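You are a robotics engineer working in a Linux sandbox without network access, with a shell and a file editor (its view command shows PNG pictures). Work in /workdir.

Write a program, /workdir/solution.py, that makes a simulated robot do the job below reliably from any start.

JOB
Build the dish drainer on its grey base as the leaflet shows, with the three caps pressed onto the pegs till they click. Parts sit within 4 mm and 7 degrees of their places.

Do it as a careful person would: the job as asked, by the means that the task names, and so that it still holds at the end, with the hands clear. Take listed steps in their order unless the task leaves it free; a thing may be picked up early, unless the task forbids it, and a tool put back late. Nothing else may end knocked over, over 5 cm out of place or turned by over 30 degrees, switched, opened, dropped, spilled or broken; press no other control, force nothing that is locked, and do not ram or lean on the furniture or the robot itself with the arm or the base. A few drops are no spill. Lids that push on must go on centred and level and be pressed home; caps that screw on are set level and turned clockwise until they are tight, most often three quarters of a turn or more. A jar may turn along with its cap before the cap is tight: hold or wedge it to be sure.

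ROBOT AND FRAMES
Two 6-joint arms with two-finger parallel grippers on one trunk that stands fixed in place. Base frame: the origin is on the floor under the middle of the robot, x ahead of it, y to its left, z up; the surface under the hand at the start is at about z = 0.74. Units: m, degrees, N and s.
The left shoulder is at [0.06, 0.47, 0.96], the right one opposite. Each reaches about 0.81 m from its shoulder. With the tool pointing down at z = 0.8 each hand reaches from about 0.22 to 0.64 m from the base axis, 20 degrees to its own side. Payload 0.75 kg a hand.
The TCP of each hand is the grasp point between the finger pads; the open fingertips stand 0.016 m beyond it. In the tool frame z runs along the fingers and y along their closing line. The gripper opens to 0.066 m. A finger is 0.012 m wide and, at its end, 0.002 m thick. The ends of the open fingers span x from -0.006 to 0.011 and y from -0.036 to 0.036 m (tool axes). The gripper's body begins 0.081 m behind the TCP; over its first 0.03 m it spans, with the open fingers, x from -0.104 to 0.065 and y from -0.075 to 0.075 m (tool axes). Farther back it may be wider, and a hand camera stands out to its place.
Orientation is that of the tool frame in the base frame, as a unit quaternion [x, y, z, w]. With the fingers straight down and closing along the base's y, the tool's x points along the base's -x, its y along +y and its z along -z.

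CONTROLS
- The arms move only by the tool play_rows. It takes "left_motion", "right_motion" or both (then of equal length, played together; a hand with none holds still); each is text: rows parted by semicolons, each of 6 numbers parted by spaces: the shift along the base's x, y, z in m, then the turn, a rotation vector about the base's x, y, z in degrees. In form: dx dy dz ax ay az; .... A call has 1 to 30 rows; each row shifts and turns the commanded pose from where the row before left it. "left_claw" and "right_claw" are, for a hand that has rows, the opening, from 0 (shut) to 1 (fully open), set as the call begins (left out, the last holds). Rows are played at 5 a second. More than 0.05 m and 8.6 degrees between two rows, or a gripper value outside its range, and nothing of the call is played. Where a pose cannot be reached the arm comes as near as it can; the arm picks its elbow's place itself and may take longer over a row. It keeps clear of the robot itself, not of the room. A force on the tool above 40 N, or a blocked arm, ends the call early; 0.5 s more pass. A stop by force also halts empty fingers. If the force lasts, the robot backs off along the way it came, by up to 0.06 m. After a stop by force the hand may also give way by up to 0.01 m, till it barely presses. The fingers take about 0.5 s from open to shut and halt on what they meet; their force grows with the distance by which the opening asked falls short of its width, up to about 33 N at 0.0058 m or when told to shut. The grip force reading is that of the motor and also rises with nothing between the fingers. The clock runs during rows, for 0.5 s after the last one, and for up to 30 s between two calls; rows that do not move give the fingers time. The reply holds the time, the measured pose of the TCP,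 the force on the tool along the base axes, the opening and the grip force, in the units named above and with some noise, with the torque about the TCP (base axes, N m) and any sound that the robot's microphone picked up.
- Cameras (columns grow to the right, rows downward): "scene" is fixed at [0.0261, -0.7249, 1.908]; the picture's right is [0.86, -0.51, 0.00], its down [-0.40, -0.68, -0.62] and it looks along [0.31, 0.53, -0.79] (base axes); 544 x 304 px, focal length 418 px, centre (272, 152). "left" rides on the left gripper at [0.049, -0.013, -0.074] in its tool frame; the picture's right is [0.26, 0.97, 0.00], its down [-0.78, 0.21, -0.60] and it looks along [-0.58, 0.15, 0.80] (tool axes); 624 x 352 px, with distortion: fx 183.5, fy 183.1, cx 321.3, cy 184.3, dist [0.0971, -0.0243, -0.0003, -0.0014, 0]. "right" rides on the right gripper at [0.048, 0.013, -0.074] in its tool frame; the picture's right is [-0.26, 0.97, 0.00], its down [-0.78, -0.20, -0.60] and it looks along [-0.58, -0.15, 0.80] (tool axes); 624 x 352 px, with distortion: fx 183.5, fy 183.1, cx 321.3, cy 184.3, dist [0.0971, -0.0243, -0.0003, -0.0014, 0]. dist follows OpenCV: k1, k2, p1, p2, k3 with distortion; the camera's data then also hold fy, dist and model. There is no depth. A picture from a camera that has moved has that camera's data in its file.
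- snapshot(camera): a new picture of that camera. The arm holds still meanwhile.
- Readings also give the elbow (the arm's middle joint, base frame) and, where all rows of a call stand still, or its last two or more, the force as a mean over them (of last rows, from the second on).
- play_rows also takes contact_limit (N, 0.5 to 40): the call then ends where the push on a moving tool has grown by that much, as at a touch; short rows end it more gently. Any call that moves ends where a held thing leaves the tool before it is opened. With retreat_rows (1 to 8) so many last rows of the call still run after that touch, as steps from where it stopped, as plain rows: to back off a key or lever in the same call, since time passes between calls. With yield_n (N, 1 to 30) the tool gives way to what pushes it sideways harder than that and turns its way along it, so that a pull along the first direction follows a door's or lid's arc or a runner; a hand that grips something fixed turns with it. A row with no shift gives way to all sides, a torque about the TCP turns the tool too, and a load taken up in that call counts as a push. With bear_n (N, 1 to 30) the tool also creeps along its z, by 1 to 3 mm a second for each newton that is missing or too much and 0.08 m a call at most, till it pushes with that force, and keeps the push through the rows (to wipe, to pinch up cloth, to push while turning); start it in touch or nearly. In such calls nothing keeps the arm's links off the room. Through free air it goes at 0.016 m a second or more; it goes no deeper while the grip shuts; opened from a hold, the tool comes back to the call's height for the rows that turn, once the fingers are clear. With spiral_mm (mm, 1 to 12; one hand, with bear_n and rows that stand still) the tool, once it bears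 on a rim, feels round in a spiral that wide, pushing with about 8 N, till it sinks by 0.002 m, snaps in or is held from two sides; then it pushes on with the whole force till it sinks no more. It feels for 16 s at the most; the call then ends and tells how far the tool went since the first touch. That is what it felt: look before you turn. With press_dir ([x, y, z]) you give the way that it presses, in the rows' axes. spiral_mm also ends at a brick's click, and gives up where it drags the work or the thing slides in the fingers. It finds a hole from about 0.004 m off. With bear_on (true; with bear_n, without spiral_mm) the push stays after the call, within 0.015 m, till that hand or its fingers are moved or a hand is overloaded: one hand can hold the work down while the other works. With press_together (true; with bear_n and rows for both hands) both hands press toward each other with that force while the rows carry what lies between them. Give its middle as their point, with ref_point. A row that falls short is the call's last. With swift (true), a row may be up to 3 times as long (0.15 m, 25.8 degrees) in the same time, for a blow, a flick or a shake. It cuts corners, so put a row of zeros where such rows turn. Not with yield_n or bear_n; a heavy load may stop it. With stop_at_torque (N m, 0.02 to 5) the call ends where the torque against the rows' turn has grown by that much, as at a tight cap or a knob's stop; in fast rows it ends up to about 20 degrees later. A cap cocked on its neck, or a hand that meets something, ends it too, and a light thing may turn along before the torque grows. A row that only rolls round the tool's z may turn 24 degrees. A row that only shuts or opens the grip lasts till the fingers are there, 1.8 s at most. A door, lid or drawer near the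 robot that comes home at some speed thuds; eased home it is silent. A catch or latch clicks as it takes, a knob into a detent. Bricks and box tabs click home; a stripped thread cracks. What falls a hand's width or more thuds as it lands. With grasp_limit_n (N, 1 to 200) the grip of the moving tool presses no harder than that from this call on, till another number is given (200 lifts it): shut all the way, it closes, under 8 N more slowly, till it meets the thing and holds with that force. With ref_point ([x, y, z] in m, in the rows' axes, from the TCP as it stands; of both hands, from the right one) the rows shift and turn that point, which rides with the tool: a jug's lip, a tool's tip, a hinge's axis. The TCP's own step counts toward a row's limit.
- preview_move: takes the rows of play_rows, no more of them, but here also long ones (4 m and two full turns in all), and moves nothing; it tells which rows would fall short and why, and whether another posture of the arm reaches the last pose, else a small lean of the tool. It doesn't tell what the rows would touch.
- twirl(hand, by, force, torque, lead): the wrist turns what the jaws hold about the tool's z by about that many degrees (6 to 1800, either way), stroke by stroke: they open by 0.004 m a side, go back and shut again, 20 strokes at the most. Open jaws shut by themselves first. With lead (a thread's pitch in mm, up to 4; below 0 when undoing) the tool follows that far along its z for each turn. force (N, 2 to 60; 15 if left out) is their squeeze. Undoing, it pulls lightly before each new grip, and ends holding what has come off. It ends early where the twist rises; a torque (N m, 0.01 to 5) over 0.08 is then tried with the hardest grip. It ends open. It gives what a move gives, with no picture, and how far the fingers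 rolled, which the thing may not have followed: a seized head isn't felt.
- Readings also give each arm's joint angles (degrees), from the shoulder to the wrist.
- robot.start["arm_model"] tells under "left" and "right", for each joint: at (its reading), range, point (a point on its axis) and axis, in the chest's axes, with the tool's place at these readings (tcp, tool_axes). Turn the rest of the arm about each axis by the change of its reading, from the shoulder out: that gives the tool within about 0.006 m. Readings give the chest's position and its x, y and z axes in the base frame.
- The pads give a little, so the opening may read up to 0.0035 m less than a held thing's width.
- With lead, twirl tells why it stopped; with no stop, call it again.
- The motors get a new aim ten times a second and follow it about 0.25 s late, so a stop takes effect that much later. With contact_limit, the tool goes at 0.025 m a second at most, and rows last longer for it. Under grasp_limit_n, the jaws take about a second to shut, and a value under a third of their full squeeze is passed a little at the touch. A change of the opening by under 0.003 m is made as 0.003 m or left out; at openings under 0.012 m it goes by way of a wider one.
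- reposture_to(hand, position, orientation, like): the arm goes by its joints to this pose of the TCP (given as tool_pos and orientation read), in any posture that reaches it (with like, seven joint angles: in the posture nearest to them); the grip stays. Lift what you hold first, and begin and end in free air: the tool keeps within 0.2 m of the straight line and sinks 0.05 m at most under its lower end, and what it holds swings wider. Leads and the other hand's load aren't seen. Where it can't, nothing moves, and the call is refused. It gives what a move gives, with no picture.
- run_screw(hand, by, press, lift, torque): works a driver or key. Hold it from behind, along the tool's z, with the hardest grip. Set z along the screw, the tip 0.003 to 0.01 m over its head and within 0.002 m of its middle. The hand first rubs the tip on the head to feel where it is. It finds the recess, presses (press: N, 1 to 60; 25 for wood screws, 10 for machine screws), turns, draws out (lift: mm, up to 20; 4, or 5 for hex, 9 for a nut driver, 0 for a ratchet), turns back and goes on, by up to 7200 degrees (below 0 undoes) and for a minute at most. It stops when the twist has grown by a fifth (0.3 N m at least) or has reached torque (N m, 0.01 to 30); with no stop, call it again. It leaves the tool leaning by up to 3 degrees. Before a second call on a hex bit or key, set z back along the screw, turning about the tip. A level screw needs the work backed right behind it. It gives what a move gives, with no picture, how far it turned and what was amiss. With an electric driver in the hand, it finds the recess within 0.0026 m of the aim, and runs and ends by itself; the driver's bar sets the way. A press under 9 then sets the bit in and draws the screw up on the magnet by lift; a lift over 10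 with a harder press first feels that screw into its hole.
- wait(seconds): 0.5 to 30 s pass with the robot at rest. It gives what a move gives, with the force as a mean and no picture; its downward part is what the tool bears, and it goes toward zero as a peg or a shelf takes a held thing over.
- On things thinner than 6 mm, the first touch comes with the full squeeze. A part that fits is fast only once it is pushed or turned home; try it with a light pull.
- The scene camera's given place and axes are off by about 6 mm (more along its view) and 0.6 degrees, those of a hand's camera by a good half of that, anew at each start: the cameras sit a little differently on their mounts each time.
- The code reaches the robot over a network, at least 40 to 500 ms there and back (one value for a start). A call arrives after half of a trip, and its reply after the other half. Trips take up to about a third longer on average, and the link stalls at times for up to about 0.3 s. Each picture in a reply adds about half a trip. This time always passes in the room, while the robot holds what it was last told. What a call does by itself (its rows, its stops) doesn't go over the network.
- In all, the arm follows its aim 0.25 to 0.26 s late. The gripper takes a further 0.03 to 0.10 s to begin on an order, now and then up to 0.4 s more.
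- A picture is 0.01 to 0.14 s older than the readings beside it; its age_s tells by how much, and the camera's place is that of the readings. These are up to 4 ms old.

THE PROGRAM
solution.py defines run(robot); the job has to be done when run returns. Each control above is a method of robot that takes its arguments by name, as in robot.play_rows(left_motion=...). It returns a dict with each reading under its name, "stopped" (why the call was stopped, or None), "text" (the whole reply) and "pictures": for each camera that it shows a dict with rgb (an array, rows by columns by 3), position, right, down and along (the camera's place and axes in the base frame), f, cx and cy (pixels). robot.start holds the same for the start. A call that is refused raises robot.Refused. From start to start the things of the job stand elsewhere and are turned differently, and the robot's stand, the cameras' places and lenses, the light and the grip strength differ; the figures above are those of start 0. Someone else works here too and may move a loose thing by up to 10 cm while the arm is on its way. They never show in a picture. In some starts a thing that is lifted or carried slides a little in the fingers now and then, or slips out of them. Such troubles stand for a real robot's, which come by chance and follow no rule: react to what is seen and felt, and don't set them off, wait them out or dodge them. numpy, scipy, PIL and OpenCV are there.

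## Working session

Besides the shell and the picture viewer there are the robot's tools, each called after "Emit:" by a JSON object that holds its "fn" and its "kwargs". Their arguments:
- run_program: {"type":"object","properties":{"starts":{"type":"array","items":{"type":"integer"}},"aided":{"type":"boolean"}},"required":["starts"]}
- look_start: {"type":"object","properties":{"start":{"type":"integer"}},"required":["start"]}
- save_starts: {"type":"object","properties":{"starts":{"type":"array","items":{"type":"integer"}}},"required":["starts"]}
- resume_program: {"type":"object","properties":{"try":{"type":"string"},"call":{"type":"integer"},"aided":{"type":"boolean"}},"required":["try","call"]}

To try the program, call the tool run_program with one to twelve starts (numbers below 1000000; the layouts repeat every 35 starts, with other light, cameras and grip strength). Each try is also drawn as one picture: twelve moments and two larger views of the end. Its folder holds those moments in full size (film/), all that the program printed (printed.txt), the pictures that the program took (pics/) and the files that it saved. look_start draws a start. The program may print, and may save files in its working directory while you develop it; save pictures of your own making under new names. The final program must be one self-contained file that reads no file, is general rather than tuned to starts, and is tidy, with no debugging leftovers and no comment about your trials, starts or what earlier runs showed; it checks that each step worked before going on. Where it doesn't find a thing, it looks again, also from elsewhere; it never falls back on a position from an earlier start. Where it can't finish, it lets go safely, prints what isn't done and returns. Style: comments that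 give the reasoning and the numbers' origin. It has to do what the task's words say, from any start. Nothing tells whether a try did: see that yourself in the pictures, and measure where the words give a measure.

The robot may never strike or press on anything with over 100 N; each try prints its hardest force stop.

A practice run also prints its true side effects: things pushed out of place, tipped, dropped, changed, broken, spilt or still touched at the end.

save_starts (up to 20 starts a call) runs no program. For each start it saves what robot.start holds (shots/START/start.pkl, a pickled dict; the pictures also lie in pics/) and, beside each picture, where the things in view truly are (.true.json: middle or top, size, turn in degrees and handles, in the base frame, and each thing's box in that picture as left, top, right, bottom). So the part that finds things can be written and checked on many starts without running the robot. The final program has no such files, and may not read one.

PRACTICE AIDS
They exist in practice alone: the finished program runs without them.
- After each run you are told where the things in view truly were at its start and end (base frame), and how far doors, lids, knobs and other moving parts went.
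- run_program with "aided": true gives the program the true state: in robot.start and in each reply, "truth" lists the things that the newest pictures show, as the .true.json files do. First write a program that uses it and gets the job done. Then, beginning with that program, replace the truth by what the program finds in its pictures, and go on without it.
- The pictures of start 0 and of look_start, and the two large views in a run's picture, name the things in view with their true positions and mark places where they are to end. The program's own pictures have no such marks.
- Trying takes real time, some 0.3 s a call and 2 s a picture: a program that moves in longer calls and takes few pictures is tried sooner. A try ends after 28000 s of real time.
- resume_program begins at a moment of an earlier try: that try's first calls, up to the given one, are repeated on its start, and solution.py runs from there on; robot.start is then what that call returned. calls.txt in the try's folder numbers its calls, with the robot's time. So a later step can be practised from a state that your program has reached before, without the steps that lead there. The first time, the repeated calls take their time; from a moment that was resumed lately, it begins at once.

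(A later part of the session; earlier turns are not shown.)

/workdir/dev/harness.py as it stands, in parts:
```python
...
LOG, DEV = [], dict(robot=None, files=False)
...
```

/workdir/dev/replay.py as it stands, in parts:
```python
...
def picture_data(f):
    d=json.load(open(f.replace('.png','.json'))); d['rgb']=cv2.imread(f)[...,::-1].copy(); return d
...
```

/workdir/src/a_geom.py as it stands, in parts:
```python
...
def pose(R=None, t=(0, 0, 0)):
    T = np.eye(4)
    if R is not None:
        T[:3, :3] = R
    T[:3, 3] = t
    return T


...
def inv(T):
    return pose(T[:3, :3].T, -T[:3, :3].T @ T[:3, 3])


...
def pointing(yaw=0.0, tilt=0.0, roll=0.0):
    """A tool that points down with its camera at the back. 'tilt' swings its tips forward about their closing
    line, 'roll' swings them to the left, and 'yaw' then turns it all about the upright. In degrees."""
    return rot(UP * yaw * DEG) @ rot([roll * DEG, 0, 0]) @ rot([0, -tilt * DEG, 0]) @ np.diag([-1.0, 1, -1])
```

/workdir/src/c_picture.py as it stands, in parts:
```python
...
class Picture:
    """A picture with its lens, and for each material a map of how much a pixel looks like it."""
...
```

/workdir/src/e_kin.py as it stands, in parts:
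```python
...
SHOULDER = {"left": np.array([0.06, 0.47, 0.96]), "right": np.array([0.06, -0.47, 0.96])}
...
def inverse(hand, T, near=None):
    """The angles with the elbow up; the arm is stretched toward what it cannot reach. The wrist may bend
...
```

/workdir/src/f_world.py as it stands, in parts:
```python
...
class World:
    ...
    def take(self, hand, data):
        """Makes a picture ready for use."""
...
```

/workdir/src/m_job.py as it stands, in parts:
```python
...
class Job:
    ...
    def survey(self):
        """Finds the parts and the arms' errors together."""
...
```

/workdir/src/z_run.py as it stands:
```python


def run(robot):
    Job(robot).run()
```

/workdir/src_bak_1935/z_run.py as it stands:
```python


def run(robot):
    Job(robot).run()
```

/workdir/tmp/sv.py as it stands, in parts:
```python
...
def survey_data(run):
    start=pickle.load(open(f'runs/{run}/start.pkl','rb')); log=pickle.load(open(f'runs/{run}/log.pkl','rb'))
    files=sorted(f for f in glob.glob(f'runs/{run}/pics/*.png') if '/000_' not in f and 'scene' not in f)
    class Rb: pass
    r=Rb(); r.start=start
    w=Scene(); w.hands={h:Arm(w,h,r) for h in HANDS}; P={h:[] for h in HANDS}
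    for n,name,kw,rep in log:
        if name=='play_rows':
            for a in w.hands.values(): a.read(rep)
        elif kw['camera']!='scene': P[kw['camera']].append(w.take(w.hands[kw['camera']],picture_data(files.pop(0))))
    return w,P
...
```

```bash
cd /workdir; cat src/j_scene.py | sed -n '/def confirm/,$p'
```

```text
    def confirm(self, pictures, body, T, spread):
        """Tries the body near T. Returns how well its edges and its colour agree with the pictures, up to 2."""
        self.put(body, T, spread)
        for rider in self.riders(body):
            self.put(rider, rider.T, IN_HOLE.get(rider.kind, level(1, 0.5)) / 3, body)
        views, group = best_views(self, pictures, body, 3), [body] + self.riders(body)
        shown, fitting = np.array(list(self.fit(views, group, scan=True).values())).T
        fitting, colour = shown @ fitting / (shown.sum() + 1), colour_share(self, views, group)
        log("confirm %s %s: %.0f %.2f colour %.2f" % (body.kind, body.place().round(3), shown.sum(), fitting, colour))  #dev
        if fitting < 0.3 or colour < 0.6 or self.table is None:
            return (fitting + colour) * (fitting > 0.3 and colour > 0.6)
        # Which way up it is shows in its holes. A pose that is not level has to fit clearly better than one that is.
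        holes = max(hole_contrast(self, pictures, SHAPES[body.kind], body.T @ flat(0, 0, end)) for end in (0, np.pi))
        log("   holes %.2f up %.2f" % (holes, body.T[2, 2]))  #dev
        return fitting + colour + holes - 0.1 * (body in self.rails) - 0.08 * (body.T[2, 2] < np.cos(2 * DEG))

    def take_best(self, pictures, body, tries, close, enough=1.65):
        """Confirms the tries in turn till one is good enough, and keeps the best if it is sure. One that is only likely
        counts near the places looked at from 'close' by (anywhere if that is None); else it is where to look next."""
        before = self.save()
        best = (LIKELY, before)
        for arguments in tries:
            quality = self.confirm(pictures, body, *arguments)
            if quality > best[0]:
                best = (quality, self.save())
            self.restore(before)
            if quality > enough:
                break
        T = best[1][0][body][0]
        near = close is None or any(np.linalg.norm(T[:3, 3] - place) < 0.15 for place in close)
        self.restore(best[1] if near or best[0] >= SURE else before)
        body.T, body.quality = T, best[0]
        return body in self.bodies

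    def as_standing(self, pictures, body):
        """The tries for a body that stands on the table or on the tray's floor."""
        found = [T for score, T in find(self, pictures, body.kind, AREA, allowed=self.reachable) if score > 0.6]
        if body is self.holder:
            return [(T @ flat(0, 0, turn), level(8, 4)) for T in found[:2] for turn in (0, np.pi)]
        in_tray = [self.tray in self.bodies and (np.abs(apply(inv(self.tray.T), T[:3, 3])) < self.tray.shape.high).all() for T in found]
        return [(shift(0, 0, 0.006 * inside) @ T, level(6, 3)) for T, inside in zip(found, in_tray)]

    def as_pushed(self, pictures, body):
        """The tray or the holder has not moved at all, or by 10 cm at most and with less than a quarter turn."""
        near = np.linalg.norm(AREA.xy - body.T[:2, 3], axis=-1) < 0.15
        found = [T @ flat(0, 0, np.pi * (T[:2, 0] @ body.T[:2, 0] < 0))
                 for _, T in find(self, pictures, body.kind, AREA, allowed=near)]
        return [(T, level(8, 4)) for T in [body.T] + found]

    def as_seated(self, body):
        """One that was lost over a seat may have fallen into it."""
        seats = [spot.goal() for spot in self.spots(body.kind) if spot.body is None and spot.parent in self.bodies]
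        return [(shift(0, 0, 0.003) @ T, sigma(3, 3, 4, 3, 3, 2)) for T in seats if np.linalg.norm(T[:2, 3] - body.T[:2, 3]) < 0.04]

    def as_fallen(self, pictures, body):
        """A part that fell may lie anyhow. Where none is made out, the likeliest spot of its colour is where to look next."""
        clues = Clues(self, pictures, body.shape)
        places = clues.peaks(self.table[0] - (0, 0.02), self.table[1] + (0.05, 0.02))
        found = sorted((clues.best_pose(place) for place in places), key=lambda one: -one[0])
        log("clues", [(round(float(s), 2), X[:3, 3].round(3).tolist()) for s, X in found])  #dev
        if found:
            body.T = found[0][1]
        return [(X, sigma(2, 2, 2, *[10 if body.kind == "cap" else 3] * 3)) for clue, T in found if clue > max(0.15, 0.7 * found[0][0])
                for X in look_alikes(body, T) if apply(X, body.shape.bulk[:, :3])[:, 2].min() > TABLE_Z - 0.006]

    def find_part(self, pictures, body, close):
        if self.table is None:
            return self.take_best(pictures, body, self.as_standing(pictures, body), close)
        if body.kind in HOLDER_SLOTS and self.take_best(pictures, body, self.as_seated(body), []):
            return True
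        # On its side or upside down a part can pass for one that stands, so all ways are compared.
        tries = [] if body.kind in HOLDER_SLOTS else self.as_seated(body) + self.as_standing(pictures, body)[:3]
        return self.take_best(pictures, body, tries + self.as_fallen(pictures, body), close, 1.92 if body.shape.boxes else 2.5)

    def sort_rails(self, pictures, rails):
        """The rails differ by their holes alone, which also tell the peg rail's ends apart."""
        poses = [[rail.T, rail.T @ flat(0, 0, np.pi)] for rail in rails]
        views = [best_views(self, pictures, rail, 3) for rail in rails]
        contrast = np.array([[[hole_contrast(self, seen, SHAPES[rail.kind], T) for T in both] for seen, both in zip(views, poses)]
                             for rail in rails])
        log("holes", str(contrast[-2:].astype(float).round(2).tolist()))  #dev
        for i, j in zip(*linear_sum_assignment(-contrast.max(2))):
            self.put(rails[i], poses[j][contrast[i, j].argmax()], level(2, 1))
            rails[i].shape = SHAPES[rails[i].kind]

    def find_parts(self, pictures, close):
        """Large things first: each makes the cameras' places surer and explains its colour away for the next."""
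        tries = self.as_standing if self.table is None else self.as_pushed
        if self.tray not in self.bodies and not self.take_best(pictures, self.tray, tries(pictures, self.tray), None):
            return []
        if self.table is None:
            self.find_edge(pictures)
            self.scenery = [Node("leaflet", find_leaflet(self, pictures, self.tray.place()), None, "leaflet")]
        if self.holder not in self.bodies:
            self.take_best(pictures, self.holder, tries(pictures, self.holder), None)
        wanted = [body for body in self.rails + [one for kind in ("bearer", "hoop", "peg", "cup", "cap") for one in self.parts[kind]]
                  if body not in self.bodies and body.parent is None]
        rails = [body for body in wanted if body in self.rails]
        for rail in rails:
            rail.shape = SHAPES["rail"]
        for body in wanted:
            self.find_part(pictures, body, close)
        if rails and all(rail in self.bodies for rail in rails):
            self.sort_rails(pictures, rails)
        else:
            for rail in rails:
                self.forget(rail)
        return [body for body in wanted if body in self.bodies]
```

```bash
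cd /workdir/tmp; export OMP_NUM_THREADS=1; cat > s9.py <<'EOF'
from sv import *
import resource
run=sys.argv[1]
start=pickle.load(open(f'runs/{run}/start.pkl','rb'))
files=sorted(f for f in glob.glob(f'runs/{run}/pics/*.png') if '/000_' not in f and 'scene' not in f)[:12]
class Rb: n=0; last={}; truth=[]
r=Rb(); r.start=start; DEV['robot']=r
job=Job(r); sc=job.scene
def sweep():
    pics=[]
    for f in files:
        name='left' if 'left' in f else 'right'; arm=job.arms[name]; d=picture_data(f)
        for o in job.arms.values():
            o.q=inverse(o.name,pose(pointing(), SHOULDER[o.name] * (1, 1.1, 1) + (0.2, 0, 0.07)))
        arm.q=inverse(name,Picture(d).given@inv(arm.given_mount))
        pics.append(sc.take(arm,d))
    return pics
job.sweep=sweep; job.park=lambda arm:None
t=time.time()
import faulthandler; faulthandler.dump_traceback_later(100,exit=True)
try: job.survey()
except Exception as e: print(repr(e))
print(time.time()-t, resource.getrusage(0).ru_maxrss/1e3,'MB')
for l in LOG[:50]: print(l[:120])
EOF
python3 s9.py 042_start138 2>&1 | tail -42; ls -la --time-style=full-iso ../runs/042_start13[678]/log.txt ../runs/042_start13[678]/start.pkl ../runs/042_start138/film.png
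```

```text
27.68170142173767 547.632 MB
0 mount 1.00
0 mount 1.00
0 confirm tray [0.603 -0.     0.74]: 141 0.35 colour 0.97
0 confirm tray [0.608 0.043 0.74]: 138 0.85 colour 1.00
0 confirm holder [0.597 -0.267  0.74]: 391 0.16 colour 0.11
0 confirm holder [0.597 -0.267  0.74]: 380 0.85 colour 0.98
0 confirm hoop rail [0.614 0.343 0.74]: 70 0.74 colour 0.99
0 confirm hoop rail [0.665 0.299 0.74]: 83 0.75 colour 1.00
0 confirm peg rail [0.593 0.249 0.74]: 85 0.86 colour 1.00
0 confirm bearer [0.482 0.534 0.74]: 126 0.86 colour 1.00
0 confirm bearer [0.626 0.412 0.74]: 111 0.92 colour 1.00
0 confirm cup [0.749 -0.356  0.74]: 55 0.79 colour 1.00
0 confirm cap [0.403 -0.027  0.74]: 29 0.96 colour 1.00
0 confirm cap [0.458 -0.155  0.74]: 30 0.93 colour 1.00
0 confirm cap [0.458 -0.236  0.74]: 30 0.95 colour 0.98
0 holes [[[0.01, 0.01], [0.27, 0.27], [0.28, 0.28]], [[0.26, -0.09], [0.05, 0.04], [0.03, 0.06]]]
-rw-r--r-- 1 agent agent   39074 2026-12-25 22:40:48.212143233 +0000 ../runs/042_start136/log.txt
-rw-r--r-- 1 agent agent 1820984 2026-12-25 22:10:31.069474595 +0000 ../runs/042_start136/start.pkl
-rw-r--r-- 1 agent agent   32324 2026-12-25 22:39:08.520139589 +0000 ../runs/042_start137/log.txt
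-rw-r--r-- 1 agent agent 1820977 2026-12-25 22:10:30.997496170 +0000 ../runs/042_start137/start.pkl
-rw-r--r-- 1 agent agent 1228103 1970-01-01 00:00:00.000000000 +0000 ../runs/042_start138/film.png
-rw-r--r-- 1 agent agent      28 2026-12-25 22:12:44.512081695 +0000 ../runs/042_start138/log.txt
-rw-r--r-- 1 agent agent 1820984 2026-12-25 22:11:37.090427120 +0000 ../runs/042_start138/start.pkl
```

```bash
cd /workdir; wc -l src/*.py; cat dev/ed.py; cat dev/final.py; cat dev/build.py
```

```text
    81 src/a_geom.py
   232 src/b_shapes.py
    99 src/c_picture.py
   185 src/d_fit.py
    61 src/e_kin.py
   343 src/f_world.py
   166 src/g_arm.py
   240 src/h_find.py
   237 src/i_plan.py
   281 src/j_scene.py
   271 src/k_moves.py
   617 src/m_job.py
     4 src/z_run.py
  2817 total
def sub(f,a,b,n=1):
    f='/workdir/'+f if '/' in f else __import__('glob').glob('/workdir/src/'+f+'_*.py')[0]
    s=open(f).read(); assert s.count(a)>=1,(f,a); assert n!=1 or s.count(a)==1,('many',f,a); open(f,'w').write(s.replace(a,b))
import glob,re
src=''.join(open(f).read() for f in sorted(glob.glob('/workdir/src/[a-y]_*.py'))+['/workdir/src/z_run.py'])
src='\n'.join(l for l in src.split('\n') if not l.rstrip().endswith('#dev'))
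src=re.sub(r'\n{4,}','\n\n\n',src)
open('/workdir/solution.py','w').write(src); compile(src,'solution.py','exec'); print(len(src.splitlines()),'lines')
import sys,glob,pickle
sys.path.insert(0,'/workdir')
src=''.join(open(f).read() for f in sorted(glob.glob('/workdir/src/[a-y]_*.py')))
for f in sys.argv[1:]: src+=open(f).read()
open('/workdir/solution.py','w').write(src)
compile(src,'solution.py','exec'); print(len(src.splitlines()),'lines')
```

```bash
cd /workdir; cat src/m_job.py
```

```text
# ----------------------------------------------------------------------------
# The job
# ----------------------------------------------------------------------------
class Trouble(Exception):
    """A step did not work; the job goes on from what is known now."""


class Failed(Trouble):
    """A step did not work, and the hold may be to blame."""


class GiveUp(Exception):
    """There is nothing left to try."""


def absent(shown, fitting, pixels, coloured):
    """Whether a thing's edges and its colour together say that it is not there."""
    return (shown > 6 and fitting < 0.35 and coloured < 0.7 or shown > 20 and fitting < 0.2
            or pixels > 150 and coloured < 0.35 and (shown < 6 or fitting < 0.6))


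def surely_absent(shown, fitting, pixels, coloured):
    """The same, but proof against glare and against a thing of which only a sliver shows."""
    return shown > 25 and fitting < 0.2 or pixels > 1500 and coloured < 0.3 and fitting < 0.6


def between_fingers(arm, body):
    """The pads give by up to 3.5 mm."""
    return -0.0055 < arm.gap - body.handling.width < 0.004


class Job:
    def __init__(self, robot):
        self.scene = Scene()
        self.arms = self.scene.hands = {name: Arm(self.scene, name, robot) for name in HANDS}
        self.load = dict.fromkeys(self.arms.values())
        self.sweeps, self.tray_set = 0, False

    # ---- getting about ----
    def travel(self, arm, T, margin=0.022):
        for other in self.arms.values():
            if other is not arm:
                self.park(other)
        self.fly(arm, T, margin)

    def fly(self, arm, T, margin=0.022):
        """Up, across at the lowest height that clears everything, and down."""
        A, body = arm.tool_at(arm.q), self.load[arm]
        obstacles = self.scene.obstacles(body)
        hull = None if body is None else load_hull(body.shape, body.T)
        gap = arm.claw * FULL_GAP if body is None else arm.gap
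        # Tall things that are lost are most likely still standing near by.
        lowest = max(min(A[2, 3], T[2, 3]), 0.9 if self.scene.missing() else 0)
        for z in np.arange(lowest, max(lowest + 0.001, 1.09), 0.015):
            top = [arm.pull_in(shift(0, 0, max(z - P[2, 3], 0)) @ P) for P in (A, T)]
            path = arm.across(*top)
            if obstacles.clearance(top[:1] + path, gap, hull) > margin:
                break
        if z > A[2, 3] + 0.002:
            arm.climb(A, z)
        arm.through(path)
        if z > T[2, 3] + 0.002:
            arm.climb(T, T[2, 3], z)

    def park(self, arm):
        T = pose(pointing(), SHOULDER[arm.name] * (1, 1.1, 1) + (0.2, 0, 0.07))
        if arm.miss(T) > 0.05:
            self.fly(arm, T, 0.04)

    def view(self, arm, target, yaw, distance=0.36):
        """Takes a picture with the target 8 degrees ahead of the fingers' line, the middle of what they leave free."""
        target = np.array([target[0], target[1], TABLE_Z])
        outward = unit((target - SHOULDER[arm.name]) * (1, 1, 0))
        for lean in sorted(range(-24, 41, 4), key=lambda lean: abs(lean - 1)):
            R = rot(np.cross(outward, UP) * lean * DEG) @ pointing(yaw)
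            T = pose(R, target - R @ (arm.camera.T[:3, 3] + distance * unit(np.array([-0.15, 0, 1]))))
            if np.isfinite(strain(arm, T)):
                break
        else:
            T = arm.pull_in(pose(rot(np.cross(outward, UP) * 25 * DEG) @ pointing(yaw), target - 0.12 * outward + 0.27 * UP))
        body = self.load[arm]
        hull = None if body is None else load_hull(body.shape, body.T)
        obstacles = self.scene.obstacles(body)
        for _ in range(8):
            if obstacles.clearance([T], arm.gap, hull) > 0.03:
                break
            T = arm.pull_in(shift(0, 0, 0.015) @ T)
        self.travel(arm, T, 0.03)
        return arm.look()

    # ---- seeing ----
    def sweep(self):
        """Sideways views each cover a strip across the table, forward ones a strip along it.
        Each further sweep looks from other places."""
        scene, pictures = self.scene, []
        middle = scene.tray.T[:2, 3] if scene.tray.T[0, 3] else np.array([0.47, 0.05])
        off = 0.06 * np.sqrt(self.sweeps) * heading(2.4 * self.sweeps + 0.8)[:2]
        self.sweeps += 1
        for arm, side in zip(self.arms.values(), (1, -1)):
            if self.load[arm] is None and any(self.load.values()):
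                continue
            for ahead, aside, yaw in ((0, 0, -80), (0, 0.05, -25), (-0.15, 0.14, -10), (0, 0.29, -80), (0, 0.52, -70), (0.03, 0.38, 0)):
                pictures.append(self.view(arm, middle + off + (ahead, side * aside), side * yaw))
                if len(pictures) == 1 and scene.tray not in scene.bodies:
                    score, T = find(scene, pictures, "tray", AREA, allowed=BETWEEN_ARMS, count=1)[0]
                    middle = T[:2, 3] if score > 0.6 else middle
        return pictures

    def survey(self):
        """Finds the parts and the arms' errors together."""
        scene, pictures = self.scene, []
        for arm in self.arms.values():
            self.park(arm)
        fresh = scene.save()
        for _ in range(3):
            pictures = pictures[-12:] + self.sweep()
            scene.restore(fresh)
            for arm in self.arms.values():
                share = scene.fit_mount(arm, [picture for picture in pictures if picture.hand is arm])
                log("mount %.2f" % share)  #dev
            for picture in pictures:
                scene.pose_hands(picture)
                scene.prepare(picture)
            before = scene.save()
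            align(scene, pictures, Plane((0.15, -0.7), (0.8, 0.8), 0.007))
            scene.find_parts(pictures, None)
            scene.refit(pictures, before, scene.prior)
            if not scene.missing():
                scene.bound_table(pictures)
                for cap in scene.parts["cap"]:
                    if cap.quality < SURE:
                        scene.lose(cap)
                return
        raise GiveUp("not found: " + ", ".join(body.kind for body in scene.missing()))

    def take_in(self, picture, body=None):
        """Fits what is near, but for things that are not where they were. Returns what shows of each."""
        scene = self.scene
        scene.pose_hands(picture)
        eye = picture.hand.camera.place()
        near = [one for one in scene.bodies if np.linalg.norm(one.place() - eye) < eye[2] - TABLE_Z + 0.17 + 0.7 * one.shape.high.max()]
        saved = scene.save()
        fits = scene.fit([picture], near, scan=True)
        for carrier in (scene.tray, scene.holder):
            # One that was pushed takes all along that is in it.
            group = [one for one in near if carrier in one.chain()]
            shown, fitting = np.array([(0, 0)] + [fits[one] for one in group]).T
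            if shown.sum() > 30 and shown @ fitting < 0.55 * shown.sum():
                usual = scene.save()
                scene.restore(saved)
                scene.loosen(carrier, level(8, 3))
                loose, wide = scene.save(), scene.fit([picture], near, scan=True)
                log("   CARRIER", carrier.kind, "%.0f of %.0f -> %.0f" % (shown @ fitting, shown.sum(), sum(np.prod(wide[one]) for one in group)), (untwist(inv(usual[0][carrier][0]) @ carrier.T) * U).round(1))  #dev
                if sum(np.prod(wide[one]) for one in group) > max(shown @ fitting + 0.25 * shown.sum(), 0.6 * shown.sum()):
                    saved, fits = loose, wide
                else:
                    scene.restore(usual)
        colours = scene.support(picture)
        odd = [one for one in near if absent(*fits[one], *colours[one])]
        note_view(self, picture.hand, picture, saved, fits, colours, odd, [body] if body else [])  #dev
        if odd:
            scene.restore(saved)
            fits.update(scene.fit([picture], [one for one in near if one not in odd], scan=True))
        for one in near:
            if colours[one][0] > 150:
                one.doubts = (one.doubts + 1) * (one in odd)
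        for one in near:
            if one not in odd and np.prod(fits[one]) > 15:
                for carrier in scene.under(one):
                    carrier.doubts = 0
        return {one: (*fits.get(one, (0, 0)), *colours[one]) for one in scene.bodies}

    def see(self, arm, body, *needed):
        """Takes a picture. The body is also tried farther from where it was: it may have slid in the fingers.
        It and the other needed things have to be there. Returns the picture."""
        scene, picture = self.scene, arm.look()
        seen, held = self.take_in(picture, body), body is self.load[arm]
        for measure in (6, 18, 30) if held else (1,):
            saved, before = scene.save(), body.world()
            if held:
                self.slacken(body, measure)
            else:
                scene.loosen(body, level(8, 5) if abs(before[2, 3] - TABLE_Z) < 0.002 else sigma(3, 3, 4, 4, 4, 3))
            wide = scene.fit([picture], [body], scan=True)[body]
            if np.prod(wide) > 1.05 * np.prod(seen[body][:2]) + 3:
                log("   WIDE", np.round(wide, 2), (untwist(inv(saved[0][body][0]) @ body.T) * U).round(1))  #dev
                # So large a shift may be larger still, along a bar, or the fit may have taken the neighbour.
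                moved = not held and np.linalg.norm(body.place() - before[:3, 3]) > 0.007
                seen[body] = (99, 0, 999, 0) if moved else (*wide, *scene.support(picture)[body])
            else:
                scene.restore(saved)
            if not absent(*seen[body]) and (seen[body][0] < 15 or seen[body][1] > 0.55):
                break
        for one in (*needed, body):
            if (absent if one is body else surely_absent)(*seen[one]):
                if one is not self.load[arm]:
                    scene.lose(one)
                raise Trouble("the %s is not where it was" % one.kind)
        body.doubts = 0
        return picture

    def search(self):
        """Looks for what is missing: from close by where it was or seems to be, else over the whole table."""
        scene, visited, sweeps = self.scene, [], self.sweeps
        for body in scene.bodies:
            if body.doubts > 2 and body in scene.bodies and body not in self.load.values():
                scene.lose(body)
        while lost := [body for body in scene.missing() if body.parent is None]:
            places = [body.place() for body in lost if all(np.linalg.norm((body.place() - place)[:2]) > 0.04 for place in visited)]
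            close = bool(places) and len(visited) < 3 * (1 + self.sweeps - sweeps)
            if not close and self.sweeps > sweeps + 2:
                raise GiveUp("not found: " + ", ".join(body.kind for body in lost))
            log("SEARCH", "close" if close else "wide", *[(body.kind, body.place().round(3)) for body in lost])  #dev
            visited += places[:close]
            pictures = self.look_round(places[0]) if close else self.sweep()
            for picture in pictures:
                self.take_in(picture)
            checkpoint(self, "search")  #dev
            for body in scene.find_parts(pictures, places[:close]):
                scene.settle(body)
                log("  found", body.kind, body.place().round(3), scene.spot_of(body) is not None, "up %.2f" % body.world()[2, 2])  #dev

    def look_round(self, place, distance=0.29):
        """Four views from different sides, by the nearer hand or by the one that is at work."""
        arm = min(self.arms.values(), key=lambda arm: np.linalg.norm(place - SHOULDER[arm.name]) - (self.load[arm] is not None))
        azimuth = np.arctan2(*(place - SHOULDER[arm.name])[1::-1])
        return [self.view(arm, place + 0.05 * heading(azimuth + (aside * DEG)), azimuth / DEG + yaw, distance)
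                for aside, yaw in ((180, 0), (-90, 55), (0, 0), (90, -55))]

    # ---- handling ----
    def opening(self, arm, body, hold):
        """As wide as the neighbours allow, up to 12 mm a side."""
        obstacles, width = self.scene.obstacles(body), body.handling.width
        poses = [backed_off(arm, hold, way) for way in (0, 0.012, 0.025, 0.05)]
        gaps = np.minimum(width + np.array([0.024, 0.018, 0.013, 0.008]), FULL_GAP)
        return max(gaps, key=lambda gap: min(obstacles.clearance(poses, gap), (gap - width) / 2))

    def approach(self, arm, body, G):
        for way in (0.06, 0.022, 0.0):
            arm.hold = body.world() @ G
            if np.isinf(strain(arm, arm.hold, lenient=True)):
                raise Trouble("the %s is out of reach" % body.kind)
            T = backed_off(arm, body.world() @ G, way)
            if way > 0.05:
                self.travel(arm, T)
            else:
                arm.settle(T, 1.5 * MM)
            self.see(arm, body, *body.chain()[1:])
        if arm.miss(body.world() @ G) > 1.0 * MM:
            arm.settle(body.world() @ G, 1.0 * MM)
        if arm.miss(body.world() @ G) > 7 * MM:
            raise Failed("the hand does not get to the " + body.kind)

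    def pick(self, arm, body, G):
        scene = self.scene
        log("PICK", arm.name, body.kind, body.place().round(3), describe(arm, body.world() @ G))  #dev
        arm.claw = self.opening(arm, body, body.world() @ G) / FULL_GAP
        self.approach(arm, body, G)
        claw = arm.claw
        arm.grip(0)
        log("  shut", arm.gap, (untwist(inv(arm.tool.T) @ body.world() @ G) * U).round(1))  #dev
        if not between_fingers(arm, body):
            arm.grip(claw * FULL_GAP)
            scene.lose(body)
            raise Failed("the %s is not between the fingers" % body.kind)
        # The pads centre the part and square it up, but for a hoop's roll about its sleeve.
        T = twist(untwist(inv(arm.tool.T) @ body.world() @ G) * (1, 0, 1, body.kind == "hoop", 1, 0)) @ inv(G)
        if body.shape.boxes and body.handling.rest is None:
            turn = rot(np.cross(T[:3, 1], (0, np.sign(T[1, 1]), 0)))
            T = pose(turn @ T[:3, :3], T[:3, 3] * (1, 0, 1))
        scene.vacate(body)
        scene.put(body, T, sigma(0.5, 0.25, 0.5, 0.35, 0.3, 0.35), arm.tool, inv(T))
        self.slacken(body)
        self.load[arm] = body
        self.disturb(arm)
        A = arm.tool.T
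        arm.through([shift(0, 0, up) @ A for up in np.linspace(0.004, 0.028, 7)])
        self.see_held(arm)

    def see_held(self, arm, *needed):
        if not between_fingers(arm, self.load[arm]):
            raise Trouble("the %s has slipped out" % self.load[arm].kind)
        return self.see(arm, self.load[arm], *needed)

    def disturb(self, arm):
        """Whatever stands near the fingers may have been nudged."""
        for body in self.scene.bodies:
            if body.parent is None and distance_to(body.shape, body.T, arm.tool.place()) < 0.04:
                self.scene.loosen(body, sigma(0.4, 0.4, 0, 0, 0, 0.15))

    def slacken(self, body, measure=1.0):
        """A held part may have turned or slid between the pads."""
< truncated lines 295-299 >
...rm, body, picture, hover):
        """Steel mirrors wood, and pine is lost before pine: holds the part before a plain ground near by."""
        scene, feet = self.scene, KINDS[body.kind].feet
        if scene.doubt(body, feet) < 0.5 * MM:
            return False
        obstacles, hull = scene.obstacles(body), load_hull(body.shape, body.T)
        ways = np.array([(*(radius * heading(angle))[:2], up) for radius, up in ((0.022, 0), (0.04, 0.01), (0.07, 0.03), (0.12, 0.09))
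                         for angle in np.arange(10) * 36 * DEG])
        options = [(scene.doubt(body, feet, scene.foresee(picture, body, T)) + np.linalg.norm(way) / 700, T)
                   for way in ways for T in [shift(*way) @ hover]
                   if np.isfinite(strain(arm, T)) and obstacles.clearance([T], arm.gap, hull) > 0.008]
        shown = False
        for expected, T in sorted(options, key=lambda option: option[0])[:2]:
            if scene.doubt(body, feet) > max(0.5 * MM, 1.2 * expected):
                self.fly(arm, T, 0.008)
                self.see_held(arm)
                log("  show", (T - hover)[:3, 3].round(3), "%.2f %.2f" % (expected / MM, scene.doubt(body, feet) / MM))  #dev
                shown = True
        return shown

    def place(self, arm, body, spot):
        scene, kind = self.scene, spot.kind
        turn, dither = self.best_turn(arm, body, spot), np.eye(4)
        needed = [one for one in [spot.parent] + [seat.body for seat in spot.supports] if one is not None]

        def aim(height):
            return arm.pull_in(shift(0, 0, height) @ spot.goal() @ dither @ turn @ inv(body.T), 0.012)

        def error():
            """The part's origin from its goal, in the base frame."""
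            return body.place() - spot.goal()[:3, 3]

        def wide_of_aim():
            """How far the worse foot is from over its place."""
            return np.linalg.norm((apply(body.world(), kind.feet) - apply(spot.goal() @ dither @ turn, kind.feet))[:, :2], axis=1).max()

        log("PLACE", arm.name, body.kind, spot.goal()[:3, 3].round(3), describe(arm, aim(0)))  #dev
        arm.hold = aim(0)
        self.travel(arm, arm.pull_in(aim(spot.entry + 0.03)))
        for attempt in range(9):
            self.slacken(body, 0.5 if attempt == 0 else 1.0)
            picture = self.see_held(arm, *needed)
            for _ in range(2):
                if spot.entry and self.show(arm, body, picture, aim(spot.entry + 0.02)):
                    self.fly(arm, aim(spot.entry + 0.022), 0.008)
                arm.line(aim(spot.entry + 0.013))
                doubt = scene.doubt(body, kind.feet)
                self.see_held(arm, *needed)
                if scene.doubt(body, kind.feet) <= doubt:
                    break
            if not spot.entry:
                break
            # After three misses the aim itself may be off, so the tries wander outward on a sunflower's spiral.
            wander = np.sqrt(max(attempt - 2, 0))
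            dither = flat(*0.7 * MM * wander * heading(2.4 * attempt)[:2], 0.5 * DEG * wander * (-1) ** attempt * (body.kind == "hoop"))
            for again in range(4):
                if again:
                    arm.line(aim(spot.entry + 0.012))
                for height in (0.007, 0.003):
                    arm.line(aim(spot.entry + height))
                if wide_of_aim() < (0.9 + 0.25 * again) * MM:
                    break
            e0 = error(), wide_of_aim() / MM, again  #dev
            inside = False
            for depth in (0.004, 0.010):
                arm.line(aim(max(spot.entry - depth, -0.001)), 0.002, learn=False)
                log("  plunge", (e0[0] / MM).round(1), "%.1f %d" % e0[1:], (error() / MM).round(1), "F", arm.force, "sd", relative_spread(scene, arm, body, spot), arm.heard)  #dev
                inside = error()[2] < spot.entry - 0.55 * depth
                if not inside or body.kind == "cap":
                    break
            dither = np.eye(4)
            if inside and self.push_home(arm, body, spot, aim, error):
                break
            for one in needed:
                scene.loosen(one, sigma(0.7, 0.7, 0, 0, 0, 0.1))
            A = arm.tool.T
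            arm.line(shift(0, 0, spot.entry + 0.008 - error()[2]) @ A, 0.004, learn=False)
            arm.line(aim(spot.entry + 0.025))
        else:
            raise Failed("the %s does not go in" % body.kind)
        if not spot.entry:
            self.lower(arm, aim, error)
        self.release(arm, body, spot)

    def lower(self, arm, aim, error):
        for over in (0.001, 0.003, 0.005):
            arm.line(aim(-over), 0.003, learn=False)
            log("  down", (error() / MM).round(1), "F", arm.force)  #dev
            if error()[2] < 0.8 * MM:
                break

    def push_home(self, arm, body, spot, aim, error):
        """The hand also goes down where the part stands on the rim and slides in the fingers, so this is looked at."""
        if body.kind == "cap":
            return self.press(arm, aim, error)
        for rocking in ((), (2, -2), (4, -4)) if "rail" in body.kind else ((),):
            # A rail's notches are 0.8 mm wider than the bearers, which have more play than that in their pockets.
            # Where a notch stands on one, moving the rail to and fro draws that bearer under it.
            for way in rocking:
                arm.line(shift(*way * MM * spot.goal()[:3, 0]) @ aim(error()[2] - 0.005), 0.001, learn=False)
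                log("  rock", way, (error() / MM).round(1), "F", arm.force)  #dev
                if error()[2] < 1.5 * MM:
                    break
            self.lower(arm, aim, error)
            self.slacken(body)
            self.see_held(arm)
            height = apply(body.world(), spot.kind.feet)[:, 2].max() - spot.goal()[2, 3]
            log("  home", (error() / MM).round(1), "%.1f" % (height / MM))  #dev
            if not 3.5 * MM < height < 9 * MM:
                break
        return height < (3.5 if "rail" in body.kind else 5) * MM

    def best_turn(self, arm, body, spot):
        """The part may lie otherwise in the fingers than was planned."""
        cost, turn = Site([arm], spot.kind, spot.goal(), self.scene.obstacles(body), True, inv(body.T)[None], LENIENT).best_hold()
        if np.isinf(cost):
            raise Trouble("no room to set the %s as it is held" % body.kind)
        return turn

    def press(self, arm, aim, error):
        """A push bends the soft arm outward unless each joint is given its share of it beforehand."""
        off = np.zeros(3)
        for force in range(4, 37, 3):
            off[:2] -= 0.4 * error()[:2]
            T = shift(*off) @ aim(error()[2] - 1.5 * MM)
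            arm.follow([arm.angles_for(T, arm.q)], 1, False, np.array([0, 0, -force, 0, 0, 0]))
            log("  press", force, (error() / MM).round(1), "F", arm.force, arm.heard)  #dev
            if "snap" in arm.heard:
                break
        clicked = "snap" in arm.heard
        arm.line(shift(0, 0, 0.001) @ arm.tool.T, learn=False)
        return clicked

    def release(self, arm, body, spot):
        scene = self.scene
        arm.line(arm.tool.T, learn=False)
        hold = arm.tool.T
        arm.grip(self.opening(arm, body, hold))
        self.load[arm] = None
        goal = spot.goal()
        scene.put(body, goal if spot.parent is None else inv(spot.parent.world()) @ goal, sigma(1.2, 1.2, 1.5, 1, 1, 1), spot.parent)
        self.disturb(arm)
        fallen = body.handling.rest is not None
        arm.through([backed_off(arm, hold, way) for way in (0.006, 0.014, 0.025, 0.04, 0.06, 0.08)[:6 if fallen else 4]])
        if fallen and not spot.entry:   # it may topple or roll, or have been mistaken end for end
            arm.hold = None
            return scene.lose(body)
        self.see(arm, body)
        log("  END", (untwist(inv(spot.goal()) @ body.world()) * U).round(1))  #dev
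        scene.settle(body)
        if spot.entry and spot.body is not body:
            raise Failed("the %s is not home" % body.kind)
        arm.hold = None

    def carry(self, body, legs):
        for arm, G, spot in legs:
            self.pick(arm, body, G)
            self.place(arm, body, spot)

    def tow(self, way):
        scene, tray = self.scene, self.scene.tray
        _, arm, G = best_tow(scene, way)
        if arm is None:
            return
        log("TOW", arm.name, way.round(3), describe(arm, tray.T @ G))  #dev
        arm.claw = 0.018 / FULL_GAP
        self.approach(arm, tray, G)
        arm.grip(0)
        if not 0.001 < arm.gap < 0.006:
            raise Failed("the tray's rim is not between the fingers")
        A = arm.tool.T
        try:
            for _ in range(2):
                arm.line(shift(*way) @ A, 0.008, learn=False)
        finally:
            scene.put(tray, shift(*(arm.tool.T - A)[:2, 3]) @ tray.T, level(3, 3), axes=flat(*G[:2, 3], 0))
        hold = arm.tool.T
        arm.grip(0.018)
        arm.hold = None
        arm.through([backed_off(arm, hold, up) for up in (0.01, 0.025, 0.05, 0.08)])
        self.see(arm, tray)
        for picture in self.look_round(tray.place(), 0.22):
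            self.take_in(picture)
        log("  tray at", tray.T[:2, 3].round(3), yaw_of(tray.T) / DEG)  #dev

    # ---- the steps ----
    def set_tray(self):
        scene = self.scene
        way, turn = plan_tray(scene)
        if turn:
            scene.turn_round(scene.tray)
        for body in to_put_aside(scene, way):
            _, leg = best_aside(scene, body, way)
            if leg is None:
                raise GiveUp("no room to put the %s aside" % body.kind)
            self.carry(body, [leg])
        if way.any():
            self.tow(way)
        self.tray_set = True

    def tidy(self):
        """Finds what is missing and stands up what has fallen over, as far as there is room for that now."""
        for _ in range(10):
            self.search()
            fallen = [body for body in self.scene.bodies if body.handling and body.handling.rest is not None]
            plan = next(((body, legs) for margin in (USUAL, LENIENT) for body in fallen
                         if (legs := righting(self.scene, body, margin))), None)
            if plan is None:
                return
            checkpoint(self, "fallen")  #dev
            self.carry(plan[0], plan[1][:1])
        raise GiveUp("the %s keeps falling over" % plan[0].kind)

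    def build(self):
        while to_do := self.scene.unfilled():
            checkpoint(self, to_do[0])  #dev
            cost, body, legs = next_route(self.scene, to_do[0])
            log("route %s %.1f" % (to_do[0], cost))  #dev
            if not legs:
                raise GiveUp("no way to the seat of a " + to_do[0])
            self.carry(body, legs)
            self.tidy()

    def inspect(self):
        """Each part has to show in its seat, in views from both sides."""
        scene = self.scene
        seated = [seat.body for seats in scene.seats.values() for seat in seats]
        views = [self.take_in(self.view(arm, scene.tray.place(), yaw, 0.33))
                 for arm, yaws in zip(self.arms.values(), ((-20, -80), (20, 80))) for yaw in yaws]
        for body in seated:
            pixels, coloured = np.array([view[body][2:] for view in views]).T
            if pixels.sum() > 60 and pixels @ coloured < 0.5 * pixels.sum():
                scene.lose(body)
        if scene.missing():
            raise Trouble("not in its seat: " + ", ".join(body.kind for body in scene.missing()))

    def withdraw(self, arm):
        """Takes a hand that is down among the parts 4 cm back; an empty one opens first."""
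        A, empty = arm.tool.T, self.load[arm] is None
        if A[2, 3] < 0.92:
            if empty and arm.claw == 0:
                arm.grip(arm.gap + 0.008)
            arm.through([backed_off(arm, A, way) if empty else arm.pull_in(shift(0, 0, way) @ A) for way in (0.006, 0.014, 0.025, 0.04)])

    def recover(self):
        """Frees the hands, finds what is missing and puts down what is still held."""
        for arm, body in self.load.items():
            if body is not None and not between_fingers(arm, body):
                self.scene.lose(body)
                self.load[arm] = None
            self.withdraw(arm)
        self.search()
        for arm, body in self.load.items():
            if body is not None:
                spot = best_stop(self.scene, arm, body)
                if spot is None:
                    raise GiveUp("no place for the " + body.kind)
                self.place(arm, body, spot)

    def work(self):
        if self.scene.table is None:
            self.survey()
            checkpoint(self, "survey")  #dev
        self.tidy()
        if not self.tray_set:
            self.set_tray()
        self.build()
        self.inspect()

    def persist(self):
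        """Goes on from each trouble with what is known then."""
        troubles = []
        while len(troubles) < 30:
            try:
                if troubles:
                    self.recover()
                return self.work()
            except (Trouble, Stopped) as trouble:
                print("Trouble:", trouble)
                log("TROUBLE", trouble)  #dev
                again = troubles[-1:] == [str(trouble)]
                troubles.append(str(trouble))
                for arm in self.arms.values():
                    if arm.hold is not None and (again or isinstance(trouble, (Failed, Stopped))):
                        arm.failed.append(arm.hold)
                    arm.hold = None
                checkpoint(self, "trouble")  #dev
        raise GiveUp("too many troubles")

    def let_go(self, arm):
        """Lowers what is still held onto whatever is under it, and opens the fingers."""
        body = self.load[arm]
        if body is not None and between_fingers(arm, body):
            obstacles, hull, T = self.scene.obstacles(body), load_hull(body.shape, body.T), arm.tool.T
            while obstacles.clearance([T], arm.gap, hull) > 0.005:
                T = shift(0, 0, -0.002) @ T
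            with contextlib.suppress(Stopped):
                arm.line(T, 0.01, learn=False)
        self.load[arm] = None
        self.withdraw(arm)

    def run(self):
        try:
            self.persist()
            print("The drainer is built.")
        except GiveUp as reason:
            log("GIVEUP", reason)  #dev
            print("Giving up: %s. Not in place: %s." % (reason, ", ".join(self.scene.unfilled()) or "nothing that is known"))
        for step in (self.let_go, self.park):
            for arm in self.arms.values():
                with contextlib.suppress(Stopped):
                    step(arm)

    def resume(self):  #dev
        if getattr(self, "mark", "") in ("trouble", "search"):  #dev
            try: self.recover()  #dev
            except (Trouble, Stopped) as trouble:  #dev
                log("TROUBLE", trouble); self.recover()  #dev
        self.run()  #dev
```

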